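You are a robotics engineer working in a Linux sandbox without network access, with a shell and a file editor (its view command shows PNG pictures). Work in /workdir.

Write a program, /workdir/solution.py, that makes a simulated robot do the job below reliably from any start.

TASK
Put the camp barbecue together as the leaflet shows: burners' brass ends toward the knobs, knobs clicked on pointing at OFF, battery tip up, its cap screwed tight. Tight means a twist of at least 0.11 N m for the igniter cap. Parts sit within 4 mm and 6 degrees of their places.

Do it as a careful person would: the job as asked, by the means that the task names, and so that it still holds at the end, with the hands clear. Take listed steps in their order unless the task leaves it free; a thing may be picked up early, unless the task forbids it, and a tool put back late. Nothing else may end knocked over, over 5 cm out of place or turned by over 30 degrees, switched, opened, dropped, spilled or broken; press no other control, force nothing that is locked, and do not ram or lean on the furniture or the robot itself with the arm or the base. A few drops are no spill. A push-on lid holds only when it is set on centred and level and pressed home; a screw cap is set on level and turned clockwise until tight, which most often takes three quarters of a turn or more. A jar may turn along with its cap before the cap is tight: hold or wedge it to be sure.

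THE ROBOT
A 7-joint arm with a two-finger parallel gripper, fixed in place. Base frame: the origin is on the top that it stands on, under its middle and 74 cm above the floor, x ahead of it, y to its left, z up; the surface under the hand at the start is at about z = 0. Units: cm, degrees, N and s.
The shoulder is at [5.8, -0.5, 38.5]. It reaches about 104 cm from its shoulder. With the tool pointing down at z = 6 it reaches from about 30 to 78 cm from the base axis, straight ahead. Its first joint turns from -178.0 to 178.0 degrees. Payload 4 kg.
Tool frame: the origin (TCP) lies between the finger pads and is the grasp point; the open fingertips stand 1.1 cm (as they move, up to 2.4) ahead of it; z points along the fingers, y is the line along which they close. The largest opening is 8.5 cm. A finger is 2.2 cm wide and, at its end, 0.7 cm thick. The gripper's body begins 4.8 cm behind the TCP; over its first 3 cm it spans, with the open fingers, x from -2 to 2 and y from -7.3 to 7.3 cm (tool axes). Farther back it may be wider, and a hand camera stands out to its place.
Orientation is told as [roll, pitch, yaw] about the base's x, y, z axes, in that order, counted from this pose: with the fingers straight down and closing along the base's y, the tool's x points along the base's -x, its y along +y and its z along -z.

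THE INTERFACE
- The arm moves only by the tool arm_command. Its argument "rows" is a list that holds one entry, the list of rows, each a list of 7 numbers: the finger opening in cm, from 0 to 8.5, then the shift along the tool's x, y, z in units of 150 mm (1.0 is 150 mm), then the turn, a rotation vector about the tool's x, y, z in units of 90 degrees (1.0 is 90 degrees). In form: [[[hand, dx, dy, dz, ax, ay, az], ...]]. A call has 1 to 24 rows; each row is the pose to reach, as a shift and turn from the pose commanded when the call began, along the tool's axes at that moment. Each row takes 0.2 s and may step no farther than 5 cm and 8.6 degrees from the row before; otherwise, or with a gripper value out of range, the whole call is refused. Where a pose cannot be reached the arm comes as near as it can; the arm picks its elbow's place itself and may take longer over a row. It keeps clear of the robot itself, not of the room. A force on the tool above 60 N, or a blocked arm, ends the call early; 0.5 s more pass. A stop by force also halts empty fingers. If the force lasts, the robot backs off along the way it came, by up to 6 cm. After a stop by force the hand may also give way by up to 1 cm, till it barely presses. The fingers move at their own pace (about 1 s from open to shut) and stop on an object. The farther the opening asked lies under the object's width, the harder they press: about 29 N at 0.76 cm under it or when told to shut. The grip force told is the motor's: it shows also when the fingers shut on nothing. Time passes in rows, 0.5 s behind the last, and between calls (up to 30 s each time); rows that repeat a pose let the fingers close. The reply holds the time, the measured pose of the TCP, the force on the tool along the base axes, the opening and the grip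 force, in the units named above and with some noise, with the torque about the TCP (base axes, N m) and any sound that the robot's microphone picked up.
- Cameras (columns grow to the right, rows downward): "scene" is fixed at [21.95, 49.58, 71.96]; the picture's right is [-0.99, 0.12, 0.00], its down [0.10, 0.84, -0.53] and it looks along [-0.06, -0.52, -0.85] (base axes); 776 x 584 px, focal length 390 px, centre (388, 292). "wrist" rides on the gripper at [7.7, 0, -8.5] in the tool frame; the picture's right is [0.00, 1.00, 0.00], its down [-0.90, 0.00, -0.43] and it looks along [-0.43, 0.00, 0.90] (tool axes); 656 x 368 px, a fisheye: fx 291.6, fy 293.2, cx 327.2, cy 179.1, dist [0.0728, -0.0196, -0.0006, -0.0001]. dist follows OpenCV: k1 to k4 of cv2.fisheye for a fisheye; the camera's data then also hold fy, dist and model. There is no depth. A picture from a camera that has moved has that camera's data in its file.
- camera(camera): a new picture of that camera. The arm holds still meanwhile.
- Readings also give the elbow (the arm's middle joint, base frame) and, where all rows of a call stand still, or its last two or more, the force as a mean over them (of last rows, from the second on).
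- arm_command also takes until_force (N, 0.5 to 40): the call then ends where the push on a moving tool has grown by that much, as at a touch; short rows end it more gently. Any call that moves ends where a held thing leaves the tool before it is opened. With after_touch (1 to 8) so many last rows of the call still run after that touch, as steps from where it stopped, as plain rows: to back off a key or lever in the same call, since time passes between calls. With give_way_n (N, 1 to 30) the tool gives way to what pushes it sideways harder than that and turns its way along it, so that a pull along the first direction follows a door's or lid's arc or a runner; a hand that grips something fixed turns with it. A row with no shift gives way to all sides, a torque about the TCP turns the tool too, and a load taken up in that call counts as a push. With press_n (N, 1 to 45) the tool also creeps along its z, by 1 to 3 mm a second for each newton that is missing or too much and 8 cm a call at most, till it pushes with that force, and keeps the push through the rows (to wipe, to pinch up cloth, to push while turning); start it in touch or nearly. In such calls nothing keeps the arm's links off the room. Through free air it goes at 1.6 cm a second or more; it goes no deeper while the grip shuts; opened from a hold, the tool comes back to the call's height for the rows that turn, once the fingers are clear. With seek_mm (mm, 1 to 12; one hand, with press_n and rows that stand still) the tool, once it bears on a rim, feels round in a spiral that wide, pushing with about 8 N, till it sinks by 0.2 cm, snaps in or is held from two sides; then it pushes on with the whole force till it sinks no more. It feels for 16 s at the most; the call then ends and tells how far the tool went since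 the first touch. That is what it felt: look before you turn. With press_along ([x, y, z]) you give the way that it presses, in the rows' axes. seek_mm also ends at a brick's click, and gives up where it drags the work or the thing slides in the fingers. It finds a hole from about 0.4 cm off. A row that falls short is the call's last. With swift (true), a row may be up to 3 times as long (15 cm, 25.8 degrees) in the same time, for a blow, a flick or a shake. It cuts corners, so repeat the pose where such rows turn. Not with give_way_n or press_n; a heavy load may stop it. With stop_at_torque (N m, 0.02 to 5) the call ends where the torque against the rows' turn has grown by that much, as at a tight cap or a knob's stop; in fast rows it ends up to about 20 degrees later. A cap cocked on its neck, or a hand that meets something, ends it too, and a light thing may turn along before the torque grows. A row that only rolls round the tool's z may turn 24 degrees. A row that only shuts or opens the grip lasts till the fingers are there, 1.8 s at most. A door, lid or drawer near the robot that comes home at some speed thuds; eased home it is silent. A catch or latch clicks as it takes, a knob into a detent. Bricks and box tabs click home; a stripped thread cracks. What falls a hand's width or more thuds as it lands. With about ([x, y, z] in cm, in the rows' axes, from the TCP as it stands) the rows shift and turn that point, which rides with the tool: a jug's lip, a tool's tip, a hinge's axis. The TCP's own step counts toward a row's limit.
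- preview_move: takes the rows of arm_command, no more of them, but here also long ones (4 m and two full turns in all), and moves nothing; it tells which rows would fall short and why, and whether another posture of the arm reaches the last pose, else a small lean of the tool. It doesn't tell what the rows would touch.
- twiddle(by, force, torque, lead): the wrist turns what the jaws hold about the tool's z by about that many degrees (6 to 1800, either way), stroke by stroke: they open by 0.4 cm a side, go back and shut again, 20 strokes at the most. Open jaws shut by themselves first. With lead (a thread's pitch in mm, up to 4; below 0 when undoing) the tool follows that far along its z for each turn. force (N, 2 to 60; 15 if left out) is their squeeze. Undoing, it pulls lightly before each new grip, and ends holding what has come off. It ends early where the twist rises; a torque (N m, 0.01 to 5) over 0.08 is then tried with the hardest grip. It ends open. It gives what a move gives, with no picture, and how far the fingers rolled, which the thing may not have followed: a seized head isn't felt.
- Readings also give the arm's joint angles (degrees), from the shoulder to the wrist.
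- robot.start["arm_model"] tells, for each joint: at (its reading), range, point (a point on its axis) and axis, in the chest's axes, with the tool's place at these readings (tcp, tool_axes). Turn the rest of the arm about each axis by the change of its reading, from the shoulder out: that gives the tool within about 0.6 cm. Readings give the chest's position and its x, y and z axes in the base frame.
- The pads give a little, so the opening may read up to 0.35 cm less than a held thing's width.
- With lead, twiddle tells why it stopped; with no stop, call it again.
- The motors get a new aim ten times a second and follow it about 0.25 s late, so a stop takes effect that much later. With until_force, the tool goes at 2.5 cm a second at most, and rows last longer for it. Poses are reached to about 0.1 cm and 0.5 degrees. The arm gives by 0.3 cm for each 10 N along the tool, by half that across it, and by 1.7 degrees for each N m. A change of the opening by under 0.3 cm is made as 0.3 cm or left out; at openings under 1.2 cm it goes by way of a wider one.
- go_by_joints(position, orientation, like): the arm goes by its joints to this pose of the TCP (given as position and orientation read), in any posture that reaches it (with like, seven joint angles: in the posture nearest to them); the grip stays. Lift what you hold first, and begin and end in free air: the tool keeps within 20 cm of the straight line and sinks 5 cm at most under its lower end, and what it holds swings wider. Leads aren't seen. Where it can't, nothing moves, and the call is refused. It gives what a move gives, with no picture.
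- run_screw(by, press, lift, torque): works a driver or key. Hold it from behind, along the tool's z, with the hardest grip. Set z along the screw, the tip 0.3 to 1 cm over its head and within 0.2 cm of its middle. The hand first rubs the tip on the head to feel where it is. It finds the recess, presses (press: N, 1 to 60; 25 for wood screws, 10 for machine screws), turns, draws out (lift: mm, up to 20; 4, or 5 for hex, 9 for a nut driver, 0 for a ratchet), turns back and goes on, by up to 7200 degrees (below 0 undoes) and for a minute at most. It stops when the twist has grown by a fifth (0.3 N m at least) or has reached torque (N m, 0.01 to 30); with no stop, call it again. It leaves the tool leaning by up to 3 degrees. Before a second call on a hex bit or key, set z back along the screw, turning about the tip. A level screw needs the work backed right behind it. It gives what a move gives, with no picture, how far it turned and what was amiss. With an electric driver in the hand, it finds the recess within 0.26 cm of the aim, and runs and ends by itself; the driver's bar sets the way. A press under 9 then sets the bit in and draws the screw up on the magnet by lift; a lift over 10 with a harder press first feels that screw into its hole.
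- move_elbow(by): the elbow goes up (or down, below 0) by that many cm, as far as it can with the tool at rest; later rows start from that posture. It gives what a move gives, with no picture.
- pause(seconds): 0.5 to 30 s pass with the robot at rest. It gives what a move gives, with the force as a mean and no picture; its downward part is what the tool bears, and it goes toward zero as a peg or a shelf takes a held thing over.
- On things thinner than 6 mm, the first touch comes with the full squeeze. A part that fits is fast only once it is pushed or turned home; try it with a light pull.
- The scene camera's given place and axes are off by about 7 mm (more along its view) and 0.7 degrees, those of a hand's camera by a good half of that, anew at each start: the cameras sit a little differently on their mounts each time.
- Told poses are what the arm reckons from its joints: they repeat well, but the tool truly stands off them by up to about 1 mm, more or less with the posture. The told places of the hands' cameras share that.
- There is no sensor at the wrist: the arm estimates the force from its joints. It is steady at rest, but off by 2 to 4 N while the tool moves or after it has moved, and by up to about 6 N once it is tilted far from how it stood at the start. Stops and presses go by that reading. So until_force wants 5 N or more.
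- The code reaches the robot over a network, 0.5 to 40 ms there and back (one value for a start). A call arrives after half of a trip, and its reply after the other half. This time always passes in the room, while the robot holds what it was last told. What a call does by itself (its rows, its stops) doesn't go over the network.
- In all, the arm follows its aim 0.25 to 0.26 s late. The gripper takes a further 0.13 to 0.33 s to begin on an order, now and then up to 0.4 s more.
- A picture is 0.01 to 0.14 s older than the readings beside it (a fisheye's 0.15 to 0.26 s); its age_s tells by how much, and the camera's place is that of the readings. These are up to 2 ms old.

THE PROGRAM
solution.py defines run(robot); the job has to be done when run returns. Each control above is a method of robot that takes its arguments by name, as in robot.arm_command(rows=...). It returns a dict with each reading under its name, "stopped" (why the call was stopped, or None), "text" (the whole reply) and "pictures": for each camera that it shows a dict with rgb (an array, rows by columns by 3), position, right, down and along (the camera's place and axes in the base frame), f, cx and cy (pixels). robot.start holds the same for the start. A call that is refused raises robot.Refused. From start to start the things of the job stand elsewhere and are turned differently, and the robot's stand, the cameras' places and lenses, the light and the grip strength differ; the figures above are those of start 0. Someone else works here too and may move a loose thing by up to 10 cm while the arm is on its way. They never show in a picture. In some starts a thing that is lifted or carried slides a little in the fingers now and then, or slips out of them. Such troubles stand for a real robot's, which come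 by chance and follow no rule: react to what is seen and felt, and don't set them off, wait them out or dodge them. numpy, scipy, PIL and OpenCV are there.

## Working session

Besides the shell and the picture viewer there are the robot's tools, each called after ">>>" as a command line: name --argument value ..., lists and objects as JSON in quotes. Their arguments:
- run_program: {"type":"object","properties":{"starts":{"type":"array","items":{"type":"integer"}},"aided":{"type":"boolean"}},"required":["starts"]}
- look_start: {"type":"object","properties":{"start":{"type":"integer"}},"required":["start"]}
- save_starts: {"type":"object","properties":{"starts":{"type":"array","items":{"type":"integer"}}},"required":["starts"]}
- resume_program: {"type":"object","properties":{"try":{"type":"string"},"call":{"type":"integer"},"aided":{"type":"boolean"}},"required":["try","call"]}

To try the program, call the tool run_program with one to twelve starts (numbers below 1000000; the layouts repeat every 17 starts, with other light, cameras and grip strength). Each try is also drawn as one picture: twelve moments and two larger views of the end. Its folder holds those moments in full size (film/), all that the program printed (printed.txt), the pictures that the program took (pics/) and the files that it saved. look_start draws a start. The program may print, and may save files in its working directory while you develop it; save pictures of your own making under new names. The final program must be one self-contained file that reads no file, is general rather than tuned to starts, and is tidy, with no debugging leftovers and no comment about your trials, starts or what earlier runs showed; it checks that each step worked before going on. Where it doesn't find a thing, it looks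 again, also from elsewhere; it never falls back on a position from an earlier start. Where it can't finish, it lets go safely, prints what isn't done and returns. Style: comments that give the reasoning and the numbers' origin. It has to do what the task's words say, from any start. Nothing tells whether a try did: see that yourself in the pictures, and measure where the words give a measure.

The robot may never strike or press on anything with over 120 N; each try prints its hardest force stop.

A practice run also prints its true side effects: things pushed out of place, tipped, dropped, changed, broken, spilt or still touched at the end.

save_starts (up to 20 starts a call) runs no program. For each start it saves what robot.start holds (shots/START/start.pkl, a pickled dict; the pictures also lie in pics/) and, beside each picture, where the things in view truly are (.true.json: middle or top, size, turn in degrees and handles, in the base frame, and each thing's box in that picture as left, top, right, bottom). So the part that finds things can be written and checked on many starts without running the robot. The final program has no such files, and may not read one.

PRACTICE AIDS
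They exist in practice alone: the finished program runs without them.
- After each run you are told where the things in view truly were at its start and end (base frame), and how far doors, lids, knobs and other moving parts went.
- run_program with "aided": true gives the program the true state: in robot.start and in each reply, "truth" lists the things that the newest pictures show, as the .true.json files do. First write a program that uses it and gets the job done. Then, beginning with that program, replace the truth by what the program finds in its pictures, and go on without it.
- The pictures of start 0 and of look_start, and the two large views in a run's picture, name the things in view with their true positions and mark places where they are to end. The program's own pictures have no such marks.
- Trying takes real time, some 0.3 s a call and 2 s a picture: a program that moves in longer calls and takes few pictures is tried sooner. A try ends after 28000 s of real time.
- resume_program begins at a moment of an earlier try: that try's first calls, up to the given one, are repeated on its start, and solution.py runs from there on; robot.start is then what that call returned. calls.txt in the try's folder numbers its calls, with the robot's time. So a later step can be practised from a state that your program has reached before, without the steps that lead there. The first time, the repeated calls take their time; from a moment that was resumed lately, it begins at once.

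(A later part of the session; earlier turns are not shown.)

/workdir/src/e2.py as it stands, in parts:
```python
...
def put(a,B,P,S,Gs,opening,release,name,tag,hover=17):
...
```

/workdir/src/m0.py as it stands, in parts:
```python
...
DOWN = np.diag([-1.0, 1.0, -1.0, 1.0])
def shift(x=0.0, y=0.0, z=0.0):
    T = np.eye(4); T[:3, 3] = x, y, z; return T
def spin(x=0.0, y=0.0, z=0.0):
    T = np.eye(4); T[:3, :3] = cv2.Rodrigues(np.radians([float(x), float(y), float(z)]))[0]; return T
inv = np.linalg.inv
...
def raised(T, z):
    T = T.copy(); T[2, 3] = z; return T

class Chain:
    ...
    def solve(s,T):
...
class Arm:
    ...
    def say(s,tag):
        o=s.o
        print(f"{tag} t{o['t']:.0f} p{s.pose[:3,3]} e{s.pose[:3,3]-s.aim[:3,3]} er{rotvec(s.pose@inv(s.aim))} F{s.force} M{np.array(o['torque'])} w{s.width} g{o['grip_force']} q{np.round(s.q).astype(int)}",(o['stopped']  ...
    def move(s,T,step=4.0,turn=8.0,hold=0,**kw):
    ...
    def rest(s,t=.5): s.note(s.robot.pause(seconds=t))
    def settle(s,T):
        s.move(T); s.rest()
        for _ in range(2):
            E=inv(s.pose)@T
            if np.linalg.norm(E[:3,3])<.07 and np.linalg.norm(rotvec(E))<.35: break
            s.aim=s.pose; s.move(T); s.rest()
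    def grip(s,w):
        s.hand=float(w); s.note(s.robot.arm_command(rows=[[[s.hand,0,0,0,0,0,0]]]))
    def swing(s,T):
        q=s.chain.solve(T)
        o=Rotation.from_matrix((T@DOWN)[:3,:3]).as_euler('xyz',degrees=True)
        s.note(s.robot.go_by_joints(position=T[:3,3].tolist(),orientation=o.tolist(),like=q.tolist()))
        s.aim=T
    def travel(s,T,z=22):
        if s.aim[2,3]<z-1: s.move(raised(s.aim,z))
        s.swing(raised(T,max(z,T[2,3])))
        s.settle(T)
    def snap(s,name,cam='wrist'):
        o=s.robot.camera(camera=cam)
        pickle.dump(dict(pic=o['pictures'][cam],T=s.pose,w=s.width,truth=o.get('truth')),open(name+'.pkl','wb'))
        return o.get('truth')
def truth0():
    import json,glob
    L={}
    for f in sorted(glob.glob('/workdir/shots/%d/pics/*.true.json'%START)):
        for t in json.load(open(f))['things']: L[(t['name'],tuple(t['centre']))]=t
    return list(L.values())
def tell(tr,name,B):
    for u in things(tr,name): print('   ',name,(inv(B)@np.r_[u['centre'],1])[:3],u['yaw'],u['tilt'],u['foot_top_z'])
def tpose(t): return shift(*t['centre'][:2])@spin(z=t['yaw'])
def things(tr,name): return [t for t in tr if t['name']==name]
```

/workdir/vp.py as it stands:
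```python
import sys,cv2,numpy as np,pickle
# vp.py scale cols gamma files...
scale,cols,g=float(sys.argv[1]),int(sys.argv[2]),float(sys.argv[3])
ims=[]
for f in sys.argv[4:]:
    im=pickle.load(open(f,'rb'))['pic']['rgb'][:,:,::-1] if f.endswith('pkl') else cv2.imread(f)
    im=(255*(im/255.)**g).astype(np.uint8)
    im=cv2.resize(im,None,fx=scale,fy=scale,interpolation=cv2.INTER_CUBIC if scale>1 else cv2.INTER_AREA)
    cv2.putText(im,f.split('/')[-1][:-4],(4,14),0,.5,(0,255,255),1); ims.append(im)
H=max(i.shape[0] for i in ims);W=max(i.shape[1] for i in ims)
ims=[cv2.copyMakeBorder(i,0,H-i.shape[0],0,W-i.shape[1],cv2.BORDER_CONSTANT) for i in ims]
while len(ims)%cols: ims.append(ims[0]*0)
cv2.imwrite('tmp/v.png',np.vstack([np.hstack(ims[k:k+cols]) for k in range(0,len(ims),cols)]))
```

```bash
cd /workdir && cut -c1-200 runs/010_start4/printed.txt | head -42; python vp.py 1 3 0.8 runs/010_start4/g0{a,b,d,e,f,g}.pkl runs/010_start4/g1{e,f,g}.pkl runs/010_start4/g2{b,c,d}.pkl runs/010_start4/p{a,b,c}.pkl; grep -n -i "go_by\|left" runs/010_start4/calls.txt | tail
```

```text
down t110 p[ 7.71 51.74  2.41] e[0.01 0.04 0.01] er[0.13 0.05 0.1 ] F[ 0.7 -0.8  1. ] M[ 0.11 -0.05  0.  ] w5.6 g0.0 q[ 87  58  -1  91   1  30 -25]  
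shut t111 p[ 7.71 51.73  2.41] e[0.01 0.03 0.01] er[0.13 0.05 0.1 ] F[ 0.8 -0.6  0.4] M[ 0.05  0.   -0.04] w4.4 g40.5 q[ 87  58  -1  91   2  30 -25]  
lift t114 p[ 7.69 51.72  8.39] e[-0.01  0.02 -0.01] er[0.04 0.09 0.1 ] F[ 0.6  0.5 -2.5] M[-0.17  0.09 -0.02] w4.4 g41.1 q[ 87  52  -1  92   2  36 -25]  
    flame guard [ 37.48 -16.61   1.1 ] 134.0 0 [0.0, 2.1]
    flame guard [ 48.79 -15.2    1.1 ] 138.0 0 [0.0, 2.1]
    flame guard [ 63.14 -11.02   7.  ] -26.0 0 [6.0, 8.1]
hover t122 p[44.6  -0.73 17.03] e[0.05 0.02 0.03] er[-0.07 -0.07 -0.1 ] F[ 0.7 -0.9 -1.3] M[0.09 0.08 0.03] w4.4 g40.6 q[ -2  31  -1 116   1  32  45]  
    flame guard [ 37.48 -16.61   1.1 ] 134.0 0 [0.0, 2.1]
    flame guard [ 48.79 -15.2    1.1 ] 138.0 0 [0.0, 2.1]
    flame guard [ 0.   -0.06  9.5 ] -45.0 0 [8.4, 10.5]
  stop t127 p[44.59 -0.73  9.26] e[0.04 0.02 1.01] er[ 0.   0.  -0.1] F[ 1.6  0.4 -0.3] M[-0.25  0.22 -0.01] w4.4 g41.0 q[ -2  42  -1 119   2  20  45] stopped in row 12: the force on the tool changed 
rest t128 p[44.57 -0.74  9.26] e[-0.02 -0.01  0.  ] er[0. 0. 0.] F[ 1.8 -0.2 -2. ] M[-0.01  0.2  -0.02] w4.4 g40.6 q[ -2  42  -1 119   2  20  45]  
goal [44.55 -0.75  9.05]
    flame guard [ 37.48 -16.61   1.1 ] 134.0 0 [0.0, 2.1]
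    flame guard [ 48.79 -15.2    1.1 ] 138.0 0 [0.0, 2.1]
    flame guard [ 0.   -0.06  7.7 ] -45.0 0 [6.6, 8.7]
down t143 p[20.77 44.49  2.43] e[-0.03 -0.01  0.03] er[-0.07  0.07 -0.2 ] F[ 0.9 -0.1  0.4] M[-0.11  0.02 -0.02] w5.63 g0.1 q[ 71  56  -1 102   2  23 -25]  
shut t145 p[20.77 44.5   2.45] e[-0.03  0.    0.05] er[-0.07  0.07 -0.2 ] F[0.6 0.3 0.2] M[-0.17 -0.05 -0.03] w4.4 g40.5 q[ 71  56  -1 102   2  23 -25]  
lift t147 p[20.78 44.49  8.41] e[-0.02 -0.01  0.01] er[-0.07  0.07 -0.2 ] F[ 0.5  0.3 -2.1] M[-0.2   0.07 -0.06] w4.4 g40.5 q[ 71  48  -1 102   2  30 -25]  
    flame guard [ 37.48 -16.61   1.1 ] 134.0 0 [0.0, 2.1]
    flame guard [ 48.79 -15.2    6.6 ] 138.0 0 [5.6, 7.7]
    flame guard [ 0.   -0.06  7.7 ] -45.0 0 [6.6, 8.7]
hover t155 p[50.72 -6.98 17.01] e[-0.05 -0.02  0.01] er[-0.14  0.14  0.1 ] F[ 0.4 -0.2 -1.5] M[-0.06  0.07  0.01] w4.4 g40.8 q[ -7  35   0 108   6  34  47]  
    flame guard [ 37.48 -16.61   1.1 ] 134.0 0 [0.0, 2.1]
    flame guard [-8.91 -0.06  9.3 ] 135.0 5 [8.0, 10.6]
    flame guard [ 0.   -0.06  7.7 ] -45.0 0 [6.6, 8.7]
  stop t159 p[50.81 -6.94  9.58] e[0.04 0.02 1.34] er[-0.07  0.21  0.1 ] F[ 0.3 -0.3  1.1] M[ 0.04  0.03 -0.09] w4.4 g40.4 q[ -6  44   1 110   7  23  46] stopped in row 10: the force on the tool chang
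rest t160 p[50.81 -6.95  9.58] e[ 0.   -0.01  0.  ] er[ 0.07 -0.07  0.  ] F[ 1.  -0.5  1.1] M[ 0.24 -0.01 -0.03] w4.4 g41.3 q[ -6  44   1 110   7  23  46]  
goal [50.77 -6.96  9.04]
    flame guard [ 37.48 -16.61   1.1 ] 134.0 0 [0.0, 2.1]
    flame guard [-8.91 -0.06  7.7 ] 135.0 0 [6.6, 8.7]
    flame guard [ 0.   -0.06  7.7 ] -45.0 0 [6.6, 8.7]
down t175 p[29.81 37.52  2.35] e[ 0.01  0.02 -0.05] er[ 0.14 -0.    0.  ] F[ 0.5 -0.1  0.8] M[-0.15 -0.07  0.01] w5.63 g0.1 q[ 57  54  -1 107   2  19 -15]  
shut t177 p[29.8 37.5  2.4] e[0. 0. 0.] er[ 0.07 -0.07 -0.  ] F[0.5 0.1 0.3] M[0.02 0.12 0.05] w4.4 g40.4 q[ 57  54  -1 107   2  19 -15]  
lift t179 p[29.79 37.5   8.39] e[-0.01  0.   -0.01] er[ 0.07  0.07 -0.  ] F[ 0.8  0.4 -2.6] M[-0.12  0.14 -0.01] w4.4 g40.8 q[ 57  46  -1 107   2  26 -15]  
    flame guard [ 37.48 -16.61   7.  ] 134.0 0 [6.0, 8.1]
    flame guard [-8.91 -0.06  7.7 ] 135.0 0 [6.6, 8.7]
    flame guard [ 0.   -0.06  7.7 ] -45.0 0 [6.6, 8.7]
hover t189 p[38.35  5.43 16.94] e[ 0.01 -0.04 -0.06] er[ 0.07  0.21 -0.  ] F[0.2 0.1 0.1] M[-0.18 -0.02 -0.08] w0.0 g34.4 q[  0  29  -7 124  -1  31  39]  
    flame guard [ 37.55 -14.42   0.9 ] -45.0 152 [-1.0, 2.9]
    flame guard [-8.91 -0.06  7.7 ] 135.0 0 [6.6, 8.7]
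    flame guard [ 0.   -0.06  7.7 ] -45.0 0 [6.6, 8.7]
56:56 65.6 s go_by_joints
68:68 78.3 s go_by_joints
84:84 96.6 s go_by_joints
105:105 119.9 s go_by_joints
120:120 137.1 s go_by_joints
133:133 152.8 s go_by_joints
148:148 169.2 s go_by_joints
161:161 182.7 s go_by_joints
184:184 209.7 s go_by_joints
197:197 224.4 s go_by_joints
```

View /workdir/tmp/v.png

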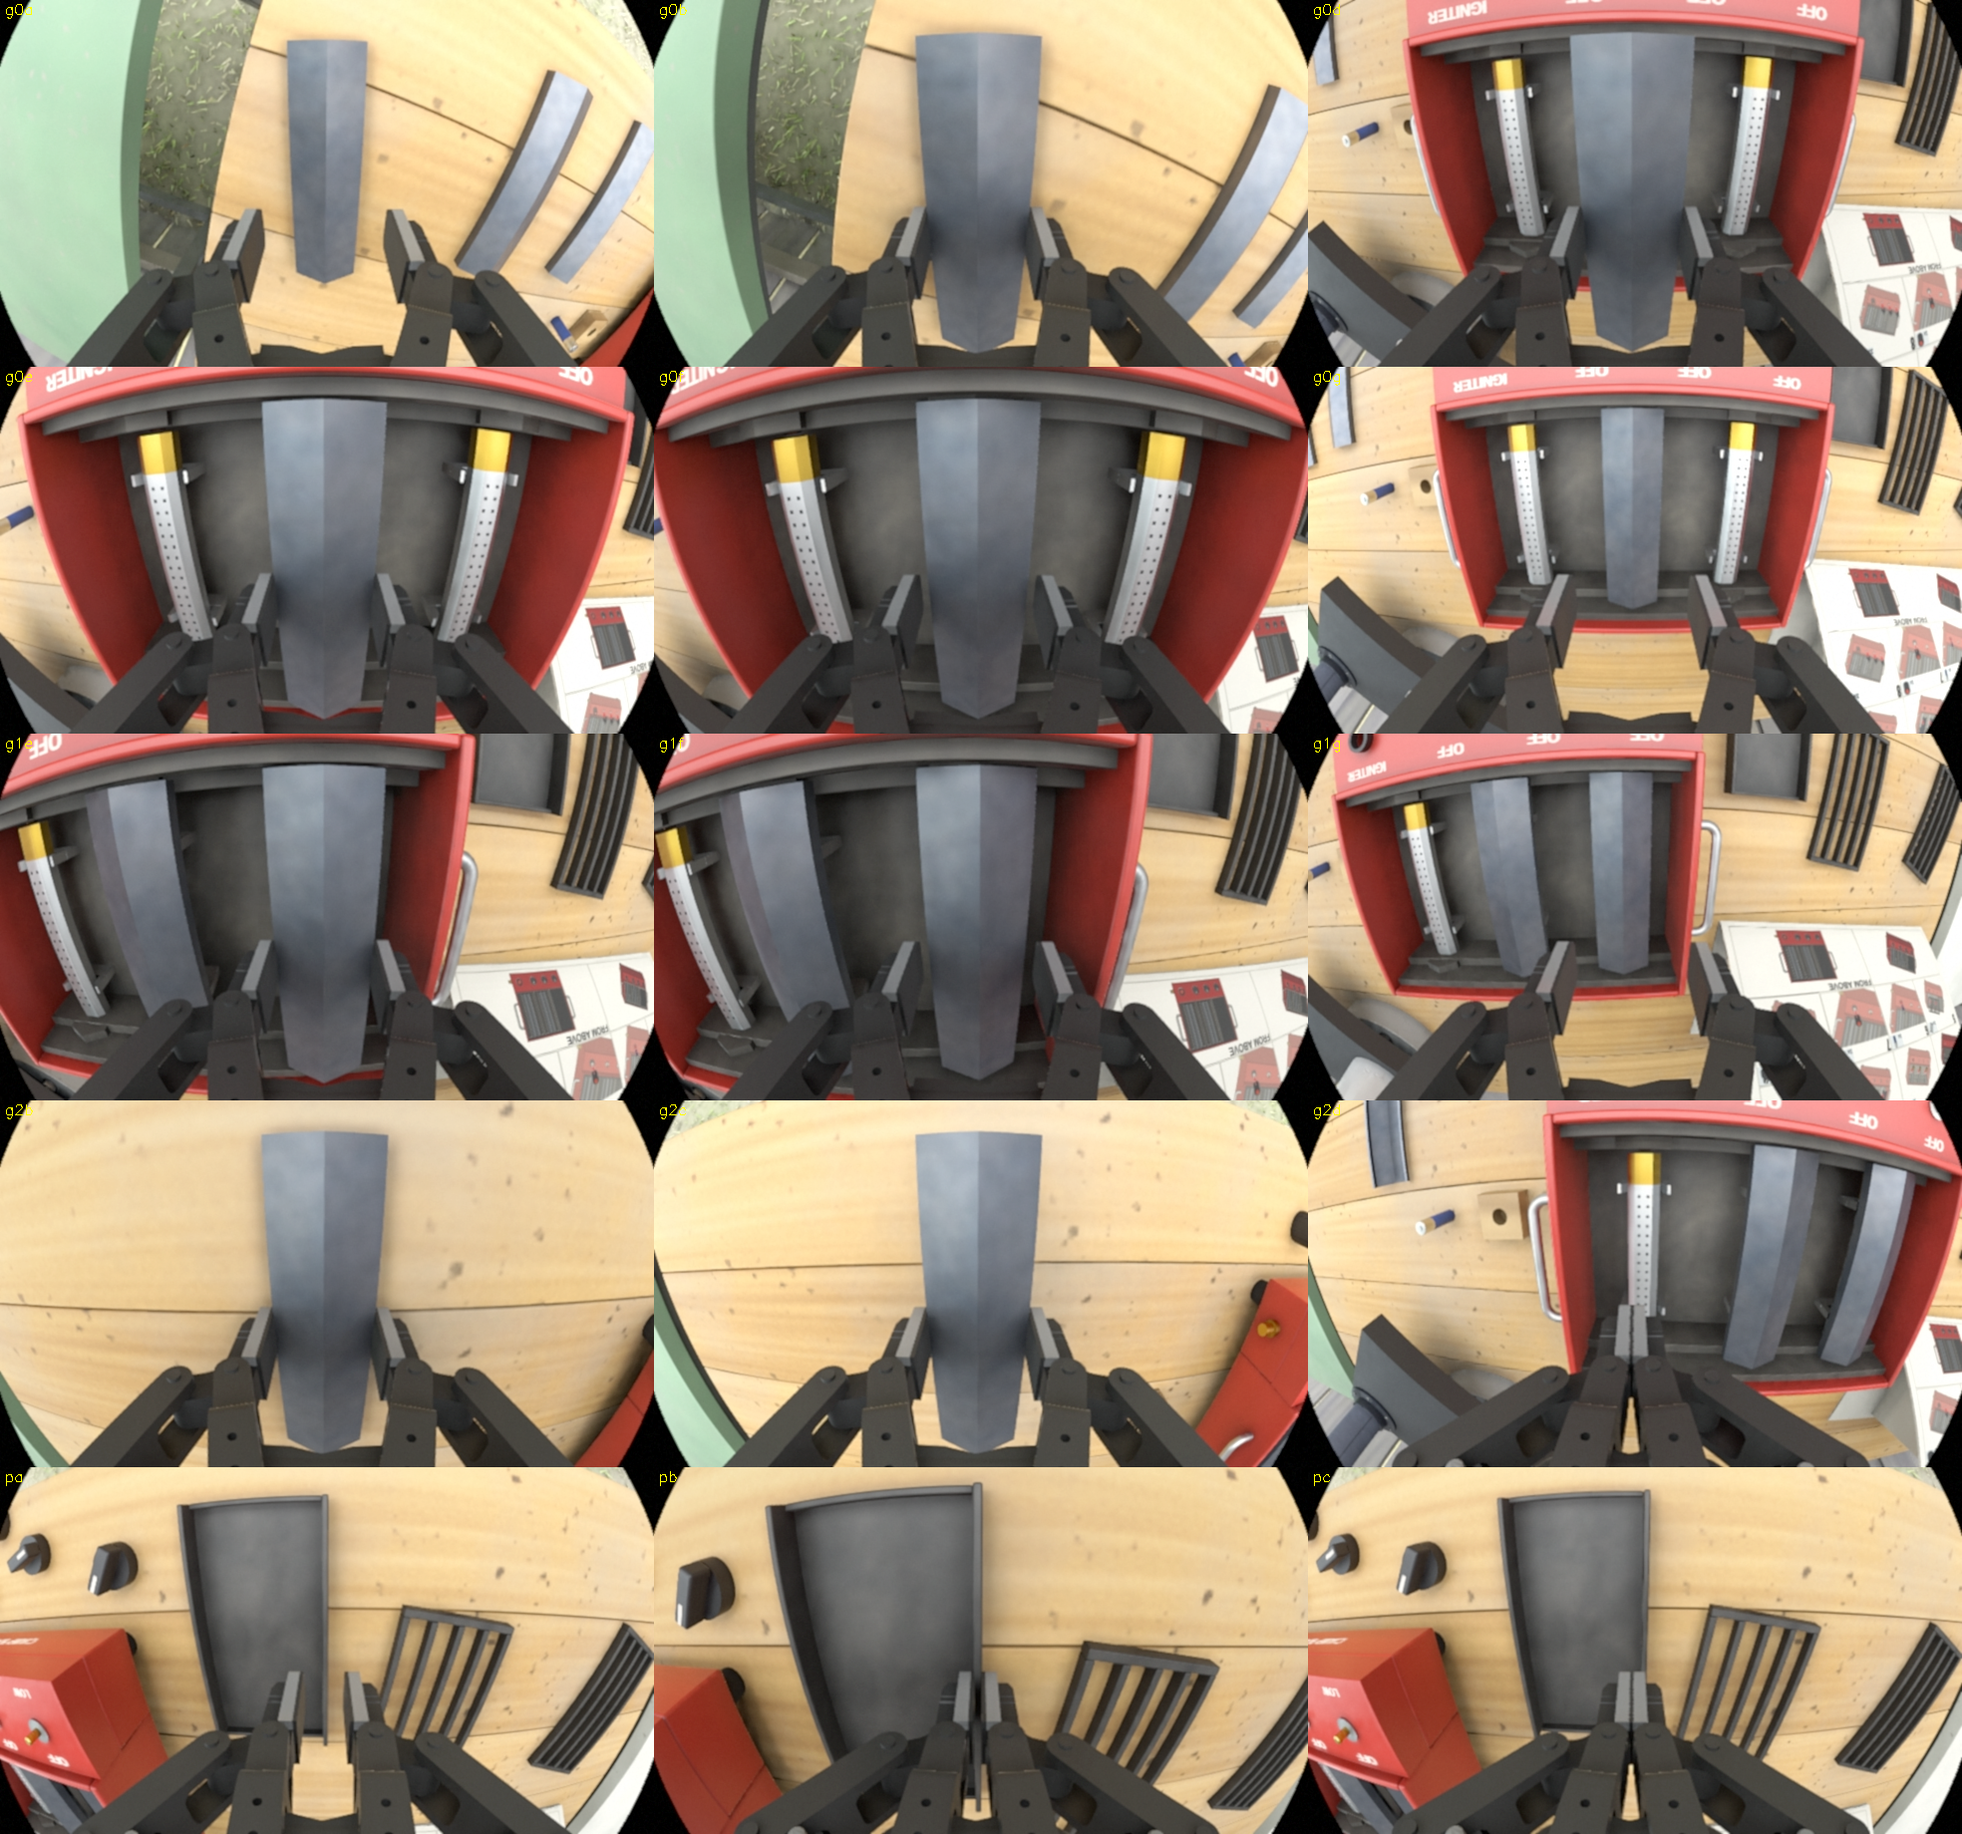

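```bash
cd /workdir/src && sed -n 140,185p ../runs/010_start4/calls.txt | tr '\n' ';' && cat > e3.py <<'EOF'
START=4
def run(robot):
    a=Arm(robot); tr=truth0()
    B=tpose(things(tr,'camp barbecue')[0])@shift(y=3.6)
    P=tpose(things(tr,'griddle plate')[0]); name='griddle plate'
    G=shift(x=-4.2,z=.1)@spin(z=90)@shift(z=2.4)@DOWN
    a.grip(1.8)
    a.travel(shift(z=3)@P@G)
    a.move(P@G,step=.2,until_force=6); a.rest(); a.say('floor')
    T=shift(z=.1)@a.aim; a.settle(T); a.grip(0); a.say('shut'); G=inv(P)@T
    for i in range(6):
        a.move(shift(z=.7)@a.aim,step=.25); a.rest(); a.say('lift'); tell(a.snap(f'p{i}'),name,B)
    goal=B@shift(-9,0,9.25)@G
    a.move(raised(a.aim,17),step=1); a.rest();  tell(a.snap(f'p6'),name,B)
    a.move(raised(goal,17),step=2); a.rest(); a.say('hover'); tell(a.snap(f'p7'),name,B)
    a.move(goal,step=.25,until_force=6); a.rest(); a.say('touch'); tell(a.snap(f'p8'),name,B); print(goal[:3,3])
    a.grip(1.0); a.move(raised(a.aim,20),step=2);tell(a.snap(f'p9'),name,B)
    for t in things(tr,'grill grate'):
        P=tpose(t)
        for f in (90,-90):
            print(t['centre'],f,[(p,np.round(q).astype(int)) for p in range(-60,61,10) for q in [a.chain.solve(P@shift(z=.3)@spin(z=f)@spin(y=p)@shift(z=2.2)@DOWN)] if q is not None])
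EOF
cat m0.py e3.py > ../solution.py
```

```text
140 159.4 s arm_command;141 160.4 s pause;142 161.6 s arm_command;143 161.6 s camera;144 163.3 s arm_command;145 163.4 s camera;146 164.6 s arm_command;147 165.4 s arm_command;148 169.2 s go_by_joints;149 170.7 s arm_command;150 171.7 s pause;151 171.7 s camera;152 172.5 s arm_command;153 173.5 s pause;154 175.1 s arm_command;155 176.9 s arm_command;156 176.9 s camera;157 178.1 s arm_command;158 179.1 s pause;159 179.1 s camera;160 180.6 s arm_command;161 182.7 s go_by_joints;162 183.6 s arm_command;163 184.7 s pause;164 186.4 s arm_command;165 187.4 s pause;166 188.2 s arm_command;167 189.2 s pause;168 189.2 s camera;169 190.2 s arm_command;170 191.2 s pause;171 192.0 s arm_command;172 193.0 s pause;173 193.7 s arm_command;174 194.8 s pause;175 194.8 s camera;176 198.2 s arm_command;177 199.2 s pause;178 200.9 s arm_command;179 201.0 s camera;180 202.7 s arm_command;181 202.7 s camera;182 204.1 s arm_command;183 204.8 s arm_command;184 209.7 s go_by_joints;185 211.1 s arm_command;
```

>>> resume_program --try "010_start4" --call 145 --aided true

```text
start 4: the program ran to its end; ended at 214 s after 45 calls; force stops 0; side effects: none; picture: runs/011_start4/film.png
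truly, at the start (base frame, cm): camp barbecue middle [47.1, 1.8, 5.5], turned 135.0 degrees; burner tube middle [43.7, 26.8, 0.8], turned 136.0 degrees; burner tube middle [35.7, 27.2, 0.8], turned 131.0 degrees; burner tube middle [34.1, 33.3, 0.8], turned 142.0 degrees; flame guard middle [29.8, 37.5, 1.1], turned 134.0 degrees; flame guard middle [20.8, 44.5, 1.1], turned 138.0 degrees; flame guard middle [7.7, 51.7, 1.1], turned -26.0 degrees; griddle plate middle [72.5, -6.7, 1.1], turned 135.0 degrees; grill grate middle [76.2, -20.8, 0.6], turned -53.0 degrees; grill grate middle [90.3, -36.3, 0.6], turned -67.0 degrees; igniter battery middle [24.5, 22.0, 2.5], turned -56.0 degrees; gas knob middle [68.6, 4.8, 1.4], turned 102.0 degrees; gas knob middle [63.5, 12.9, 1.4], turned -119.0 degrees; gas knob middle [62.2, 19.7, 1.4], turned 128.0 degrees; igniter cap middle [53.5, 19.8, 1.5], turned -70.0 degrees; battery block middle [30.1, 16.6, 1.1], turned 135.0 degrees
truly, at the end (base frame, cm): camp barbecue middle [47.1, 1.8, 5.5], turned 135.0 degrees; burner tube middle [38.1, 5.6, 5.2], turned 135.0 degrees; burner tube middle [51.0, -7.1, 5.2], turned 135.0 degrees; flame guard middle [29.8, 37.5, 1.1], turned 134.0 degrees; flame guard middle [50.9, -7.1, 7.7], turned 135.0 degrees; flame guard middle [44.5, -0.7, 7.7], turned -45.0 degrees; griddle plate middle [50.9, -7.3, 10.3], turned 135.0 degrees; grill grate middle [76.2, -20.8, 0.6], turned -53.0 degrees; grill grate middle [90.3, -36.3, 0.6], turned -67.0 degrees; igniter battery middle [24.5, 22.0, 2.5], turned -56.0 degrees; gas knob middle [68.6, 4.8, 1.4], turned 102.0 degrees; gas knob middle [63.5, 12.9, 1.4], turned -119.0 degrees; gas knob middle [62.2, 19.7, 1.4], turned 128.0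 degrees; igniter cap middle [53.5, 19.8, 1.5], turned -70.0 degrees; leaflet middle [60.2, -42.8, 13.3], turned 131.0 degrees; battery block middle [30.1, 16.6, 1.1], turned 135.0 degrees
 ] 135.0 1 [0.7, 3.1]
lift t192 p[75.5  -9.64  4.27] e[ 0.03  0.03 -0.43] er[-0.07  0.21  0.3 ] F[ 0.9  0.5 -7.2] M[-0.32 -0.14 -0.06] w0.35 g38.8 q[-8 78 -2 34  2 68 52]  
    griddle plate [-23.97 -15.55   2.5 ] 135.0 1 [1.3, 3.7]
lift t194 p[75.49 -9.74  5.03] e[ 0.02 -0.07 -0.37] er[-0.07  0.21  0.3 ] F[ 0.5  0.1 -6.9] M[-0.31 -0.05  0.  ] w0.35 g38.5 q[-9 78 -2 34  2 68 53]  
    griddle plate [-24.04 -15.48   3.3 ] 135.0 1 [2.1, 4.4]
lift t196 p[75.5  -9.67  5.73] e[ 0.03 -0.   -0.37] er[-0.    0.14  0.3 ] F[ 1.   0.5 -7. ] M[-0.37 -0.02 -0.15] w0.35 g38.8 q[-8 77 -2 34  2 69 52]  
    griddle plate [-24.04 -15.48   4.  ] 135.0 1 [2.8, 5.2]
lift t198 p[75.51 -9.65  6.43] e[ 0.04  0.02 -0.37] er[-0.07  0.21  0.3 ] F[ 0.5 -0.3 -7.6] M[-0.13 -0.14  0.08] w0.35 g38.8 q[-8 76 -2 34  2 69 52]  
    griddle plate [-23.97 -15.55   4.6 ] 135.0 1 [3.4, 5.8]
    griddle plate [-24.04 -15.48  14.9 ] 135.0 1 [13.7, 16.1]
hover t206 p[ 53.86 -10.2   16.57] e[-0.03 -0.12 -0.43] er[-0.    0.14  0.3 ] F[ 0.8 -0.2 -7.5] M[-0.2  -0.16 -0.1 ] w0.35 g37.6 q[-13  41  -2  96   2  44  56]  
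    griddle plate [-8.98  0.15 14.8 ] 135.0 1 [13.6, 16.0]
  stop t210 p[ 53.9  -10.19  12.81] e[ 0.01 -0.11  0.96] er[-0.    0.14  0.3 ] F[ 0.9 -0.6 -4.9] M[-0.17 -0.16 -0.11] w0.35 g38.5 q[-13  45  -2  97   2  38  55] stopped in row 18: the force on the tool changed by as much as was ask 
touch t211 p[ 53.93 -10.2   12.81] e[ 0.03 -0.01  0.  ] er[-0. -0. -0.] F[ 1.1 -0.6 -5.4] M[-0.2  -0.14 -0.09] w0.35 g38.3 q[-13  45  -2  97   2  38  55]  
    griddle plate [-9.05  0.08 11.  ] 135.0 1 [9.8, 12.2]
[ 53.89 -10.08  11.85]
    griddle plate [-9.12  0.15 10.3 ] 135.0 0 [9.2, 11.4]
[76.2, -20.8, 0.6] 90 [(-60, array([-39,  85,   0,  58, -81,  58, -43])), (-50, array([-36,  80,   0,  60, -72,  50, -53])), (-40, array([-32,  77,   0,  59, -58,  45, -67])), (-30, array([-28,  75,   0,  55, -41,  44, -86])), (-20, array([ -24,   76,    0,   47,  -23,   49, -104])), (-10, array([ -20,   80,    0,   35,  -10,   60, -118])), (0, array([ -17,   91,    0,    8,    0,   82, -126]))]
[76.2, -20.8, 0.6] -90 [(0, array([-17,  91,   0,   8,   0,  82,  54])), (10, array([-20,  80,   0,  35, -10,  60,  62])), (20, array([-24,  76,   0,  47, -23,  49,  76])), (30, array([-29,  75,   0,  55, -41,  44,  94])), (40, array([-32,  77,   0,  59, -58,  45, 113])), (50, array([-36,  80,   0,  60, -72,  50, 127])), (60, array([-39,  85,   0,  58, -81,  58, 137]))]
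[90.3, -36.3, 0.6] 90 []
[90.3, -36.3, 0.6] -90 []
```

```bash
cd /workdir && cut -c1-200 runs/011_start4/printed.txt | head -8; python vp.py 1 3 0.8 runs/011_start4/p{0,5,6,7,8,9}.pkl
```

```text
floor t178 p[75.47 -9.66  2.78] e[0.   0.01 0.28] er[0.07 0.21 0.2 ] F[-1.2  0.6  3.9] M[ 0.03  0.12 -0.09] w1.84 g0.4 q[-8 80 -2 34  2 67 53]  
shut t185 p[75.79 -9.78  2.8 ] e[ 0.32 -0.11  0.2 ] er[-0.14 -0.42  0.2 ] F[3.3 0.7 5.1] M[-0.3   0.21 -0.17] w0.35 g38.4 q[-8 80 -2 34  2 66 53]  
lift t187 p[75.39 -9.66  2.8 ] e[-0.08  0.01 -0.5 ] er[ 0.07 -0.07  0.1 ] F[ 2.   0.7 -3.2] M[-0.02  0.01 -0.12] w0.35 g38.1 q[-9 79 -2 35  2 66 52]  
    griddle plate [-23.9  -15.48   1.1 ] 135.0 0 [0.0, 2.2]
lift t189 p[75.52 -9.69  3.66] e[ 0.05 -0.02 -0.34] er[-0.07  0.07  0.3 ] F[ 1.3  0.6 -6.2] M[-0.42 -0.11 -0.03] w0.35 g37.8 q[-8 79 -2 34  2 67 52]  
    griddle plate [-24.04 -15.48   1.9 ] 135.0 1 [0.7, 3.1]
lift t192 p[75.5  -9.64  4.27] e[ 0.03  0.03 -0.43] er[-0.07  0.21  0.3 ] F[ 0.9  0.5 -7.2] M[-0.32 -0.14 -0.06] w0.35 g38.8 q[-8 78 -2 34  2 68 52]  
    griddle plate [-23.97 -15.55   2.5 ] 135.0 1 [1.3, 3.7]
```

View /workdir/tmp/v.png

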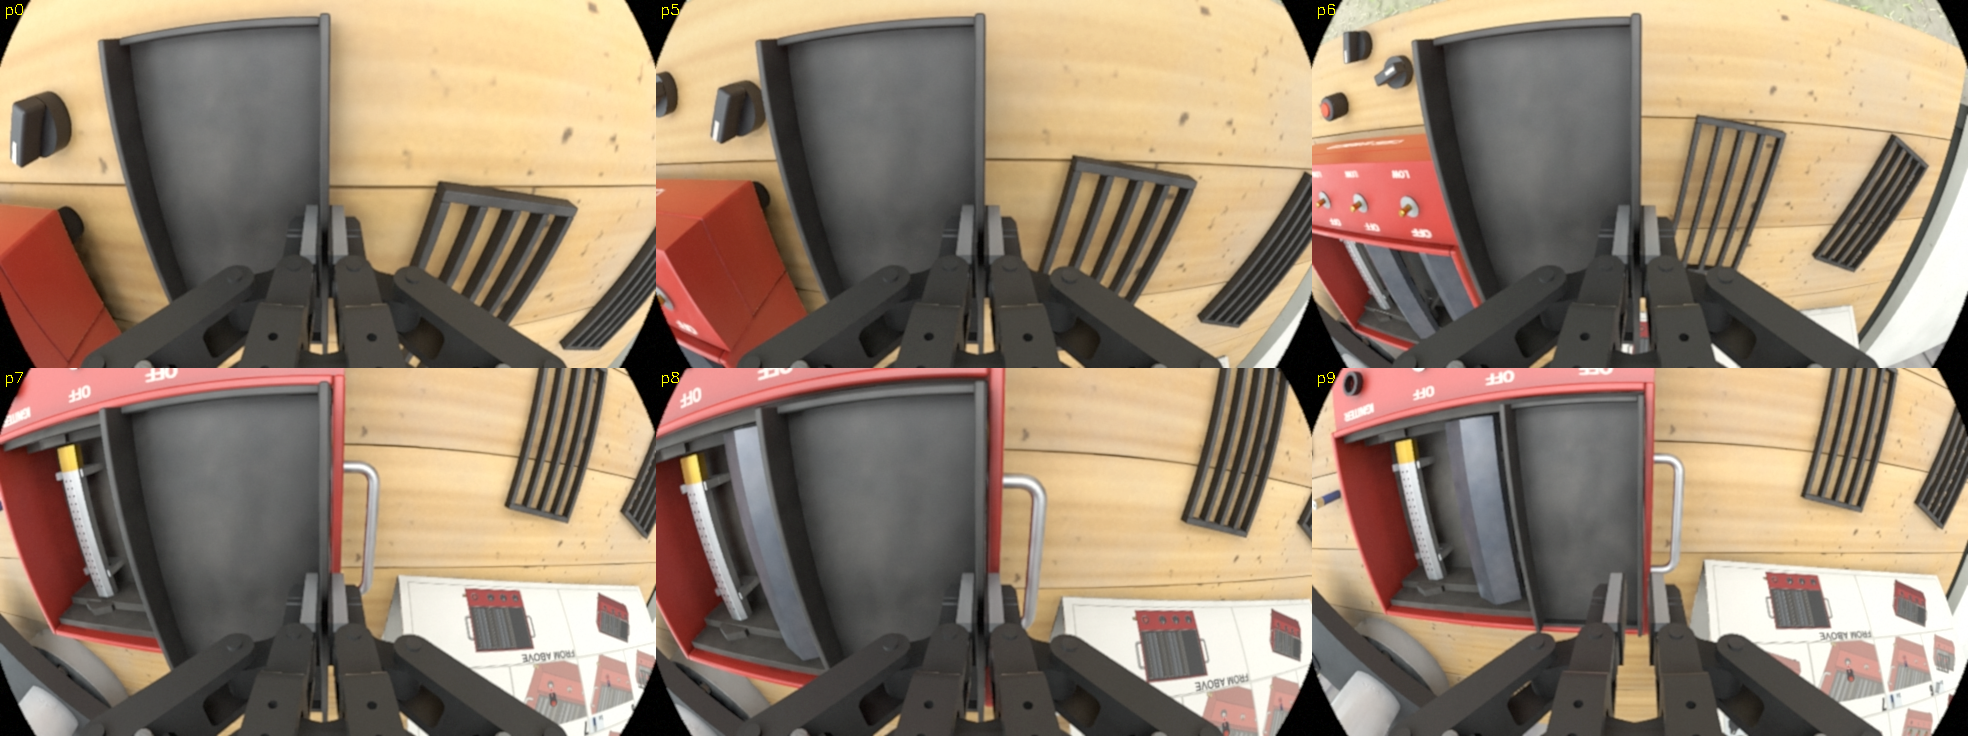

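```bash
cd /workdir/src && tail -1 ../runs/011_start4/calls.txt; python - <<'EOF'
s=open('e2.py').read()
open('put.py','w').write(s[:s.index('def run')])
EOF
cat > e4.py <<'EOF'
def run(robot):
    a=Arm(robot); tr=truth0()
    B=tpose(things(tr,'camp barbecue')[0])@shift(y=3.6)
    name='grill grate'
    P=tpose(things(tr,name)[0])@spin(z=180)
    put(a,B,P,B@shift(0,0,9.2),[shift(z=.15+1.1*np.sin(np.radians(p)))@spin(z=90)@spin(y=p)@shift(z=2.2)@DOWN for p in (5,10,15,20,25)],5.45,5.35,'grill grate','r')
    P=tpose(things(tr,name)[1]); c=P[:3,3]
    az=np.degrees(np.arctan2(c[1],c[0]-6)); u=spin(z=az)[:3,0]
    pt=c-u*2.5
    def tool(pt,tilt,z): return shift(pt[0],pt[1],z)@spin(z=az+180)@spin(y=tilt)@DOWN@shift(1.1,0,-2.4)
    tilt=next(t for t in range(10,61,5) if a.chain.solve(tool(pt+u*.5,t,1)) is not None)
    print('tilt',tilt)
    a.grip(1.3)
    a.swing(tool(pt-u*12,tilt,14)); a.snap('d0'); a.snap('s0','scene')
    a.move(tool(pt,tilt,3.5)); a.rest(); a.say('over'); a.snap('d1'); a.snap('s1','scene')
    a.move(tool(pt,tilt,.3),step=.25,until_force=6); a.rest(); a.say('touch'); print((a.pose@shift(-1.1,0,2.4))[:3,3])
    a.move(shift(z=-.5)@a.aim,step=.25); a.rest(); a.say('press'); a.snap('d2')
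    d=(B@[-28,-12,0,1])[:3]-c; d[2]=0
    T=a.aim
    for k in range(1,6):
        a.move(shift(*d*k/5)@T,step=1); a.rest(); a.say('drag'); tell(a.snap(f'd{k+2}'),name,B)
    a.move(shift(z=8)@a.aim); tell(a.snap(f'd8'),name,B)
EOF
cat m0.py put.py e4.py > ../solution.py
```

```text
190 213.6 s camera
```

>>> resume_program --try "011_start4" --call 190 --aided true

```text
start 4: the program ran to its end; ended at 282 s after 63 calls; force stops 0; side effects: none; picture: runs/012_start4/film.png
truly, at the start (base frame, cm): camp barbecue middle [47.1, 1.8, 5.5], turned 135.0 degrees; burner tube middle [43.7, 26.8, 0.8], turned 136.0 degrees; burner tube middle [35.7, 27.2, 0.8], turned 131.0 degrees; burner tube middle [34.1, 33.3, 0.8], turned 142.0 degrees; flame guard middle [29.8, 37.5, 1.1], turned 134.0 degrees; flame guard middle [20.8, 44.5, 1.1], turned 138.0 degrees; flame guard middle [7.7, 51.7, 1.1], turned -26.0 degrees; griddle plate middle [72.5, -6.7, 1.1], turned 135.0 degrees; grill grate middle [76.2, -20.8, 0.6], turned -53.0 degrees; grill grate middle [90.3, -36.3, 0.6], turned -67.0 degrees; igniter battery middle [24.5, 22.0, 2.5], turned -56.0 degrees; gas knob middle [68.6, 4.8, 1.4], turned 102.0 degrees; gas knob middle [63.5, 12.9, 1.4], turned -119.0 degrees; gas knob middle [62.2, 19.7, 1.4], turned 128.0 degrees; igniter cap middle [53.5, 19.8, 1.5], turned -70.0 degrees; battery block middle [30.1, 16.6, 1.1], turned 135.0 degrees
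truly, at the end (base frame, cm): camp barbecue middle [47.1, 1.8, 5.5], turned 135.0 degrees; burner tube middle [38.1, 5.6, 5.2], turned 135.0 degrees; flame guard middle [29.8, 37.5, 1.1], turned 134.0 degrees; flame guard middle [44.5, -0.7, 7.7], turned -45.0 degrees; griddle plate middle [50.9, -7.3, 10.3], turned 135.0 degrees; grill grate middle [44.6, -0.8, 9.8], turned -45.0 degrees; grill grate middle [76.7, -16.7, 0.6], turned -114.0 degrees; igniter battery middle [24.5, 22.0, 2.5], turned -56.0 degrees; gas knob middle [68.6, 4.8, 1.4], turned 102.0 degrees; gas knob middle [63.5, 12.9, 1.4], turned -119.0 degrees; gas knob middle [62.2, 19.7, 1.4], turned 128.0 degrees; igniter cap middle [53.5, 19.8, 1.5], turned -70.0 degrees; leaflet middle [60.2, -42.8, 13.3], turned 131.0 degrees
42 -0.87 11.77] e[-0.02  0.01  0.  ] er[ 0.  0. -0.] F[ 0.6 -1.2 -4.8] M[ 0.02  0.01 -0.2 ] w4.64 g41.0 q[ -7  37  -3 122  -6  18  55]  
goal [44.42 -0.88 11.64]
    grill grate [-0.07  0.01  9.8 ] -45.0 0 [9.2, 10.3]
    grill grate [-57.49  -7.21   0.6 ] -67.0 0 [0.0, 1.1]
tilt 35
over t260 p[ 87.57 -35.11   6.14] e[0.   0.01 0.04] er[-0.23  0.1   0.02] F[-2.   0.3 -1.7] M[-0.05 -0.41  0.  ] w1.36 g0.1 q[-23  84   1  28   0  34   0]  
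  stop t263 p[ 87.57 -35.14   3.52] e[ 0.   -0.02  0.62] er[-0.19  0.19  0.03] F[ 0.1  0.8 -0.9] M[-0.02 -0.07 -0.06] w1.36 g0.3 q[-23  87   1  25  -1  33   0] stopped in row 13: the force on the tool changed by as much as was ask 
touch t264 p[ 87.63 -35.17   3.62] e[ 0.06 -0.03  0.1 ] er[-0.04 -0.09 -0.  ] F[ 0.2  0.6 -1.2] M[-0.09 -0.06 -0.12] w1.36 g0.2 q[-23  87   1  25  -1  33   0]  
[ 88.06 -35.37   1.02]
press t266 p[ 87.68 -35.08   3.46] e[0.11 0.06 0.44] er[-0.04 -0.31  0.06] F[-0.9  2.   3.1] M[-0.1  -0.19 -0.19] w1.36 g0.3 q[-23  87   1  26  -1  32   0]  
drag t269 p[ 84.05 -30.36   3.13] e[-0.03 -0.07  0.11] er[-0.11 -0.06  0.04] F[ 0.2 -0.3 -0.4] M[-0.2  -0.17 -0.19] w1.36 g0.6 q[-20  77   2  50   0  18  -3]  
    grill grate [-0.07  0.01  9.8 ] -45.0 0 [9.2, 10.3]
    grill grate [-52.68  -8.05   0.6 ] -80.0 0 [0.0, 1.1]
drag t272 p[ 80.59 -25.48   3.1 ] e[ 0.   -0.04  0.08] er[-0.04 -0.09 -0.  ] F[-0.6 -1.  -2.2] M[ 0.05 -0.3  -0.03] w1.36 g0.3 q[-15  72   5  66  -1   8  -7]  
    grill grate [-0.07  0.01  9.8 ] -45.0 0 [9.2, 10.3]
    grill grate [-48.22  -9.26   0.6 ] -93.0 0 [0.0, 1.1]
drag t275 p[ 77.1  -20.57   3.12] e[0.01 0.03 0.1 ] er[-0.04 -0.09 -0.  ] F[-0.9 -0.1 -1.9] M[-0.03 -0.33 -0.15] w1.36 g0.0 q[-10  68   8  79  -4   0  -9]  
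    grill grate [-0.07  0.01  9.8 ] -45.0 0 [9.2, 10.3]
    grill grate [-44.97 -10.53   0.6 ] -106.0 0 [0.0, 1.1]
drag t278 p[ 73.68 -15.82   3.26] e[ 0.08 -0.07  0.24] er[-0.08 -0.18 -0.  ] F[ 1.9 -1.8  0.7] M[-0.15 -0.19 -0.26] w1.36 g0.7 q[ -3  65  11  89  -6  -7 -12]  
    grill grate [-0.07  0.01  9.8 ] -45.0 0 [9.2, 10.3]
    grill grate [-40.02 -10.67   0.6 ] -114.0 0 [0.0, 1.1]
drag t281 p[ 70.15 -10.95   3.25] e[ 0.04 -0.05  0.23] er[-0.08 -0.18 -0.  ] F[ 1.2 -2.1  0.1] M[ 0.03 -0.16 -0.17] w1.36 g0.1 q[  4  63  13  98 -10 -13 -14]  
    grill grate [-0.07  0.01  9.8 ] -45.0 0 [9.2, 10.3]
    grill grate [-34.01 -11.45   0.6 ] -114.0 0 [0.0, 1.1]
    grill grate [-0.07  0.01  9.8 ] -45.0 0 [9.2, 10.3]
    grill grate [-34.01 -11.45   0.6 ] -114.0 0 [0.0, 1.1]
```

```bash
cd /workdir && cut -c1-200 runs/012_start4/printed.txt | head -14; python vp.py 1 3 0.8 runs/012_start4/r{a,b,d,e,f,g}.pkl runs/012_start4/d{0,1,2,3,5,7}.pkl runs/012_start4/s{0,1}.pkl runs/012_start4/d8.pkl
```

```text
down t231 p[ 76.07 -20.89   2.5 ] e[0.02 0.03 0.06] er[ 0.1   0.2  -0.18] F[ 0.2  1.4 -0.1] M[-0.21 -0.02 -0.04] w5.47 g0.1 q[-19  84  -2  25  -2  69  56]  
shut t232 p[ 76.12 -20.91   2.55] e[0.07 0.01 0.11] er[ 0.24  0.18 -0.17] F[-0.4  1.3  2.5] M[-0.28  0.22 -0.07] w4.64 g40.9 q[-19  84  -2  24  -2  70  56]  
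lift t235 p[ 76.06 -20.93   8.5 ] e[ 0.01 -0.01  0.06] er[ 0.18  0.26 -0.17] F[-0.2  0.6 -6.3] M[-0.1  -0.13  0.06] w4.64 g41.0 q[-19  78  -2  26  -2  73  56]  
    grill grate [-36.56  -8.2    6.5 ] -53.0 0 [5.9, 7.0]
    grill grate [-57.49  -7.21   0.6 ] -67.0 0 [0.0, 1.1]
hover t244 p[44.39 -0.9  16.98] e[-0.03 -0.02 -0.02] er[0.07 0.21 0.02] F[ 0.4 -0.8 -4.9] M[0.05 0.07 0.  ] w4.64 g42.0 q[ -6  30  -2 120  -6  27  54]  
    grill grate [-0.07  0.01 11.6 ] -45.0 0 [11.0, 12.2]
    grill grate [-57.49  -7.21   0.6 ] -67.0 0 [0.0, 1.1]
  stop t248 p[44.44 -0.88 11.77] e[0.02 0.   0.93] er[0.07 0.21 0.02] F[ 0.7  0.  -4.8] M[-0.19  0.11  0.02] w4.64 g41.2 q[ -7  37  -3 122  -6  18  55] stopped in row 12: the force on the tool changed
rest t249 p[44.42 -0.87 11.77] e[-0.02  0.01  0.  ] er[ 0.  0. -0.] F[ 0.6 -1.2 -4.8] M[ 0.02  0.01 -0.2 ] w4.64 g41.0 q[ -7  37  -3 122  -6  18  55]  
goal [44.42 -0.88 11.64]
    grill grate [-0.07  0.01  9.8 ] -45.0 0 [9.2, 10.3]
    grill grate [-57.49  -7.21   0.6 ] -67.0 0 [0.0, 1.1]
tilt 35
```

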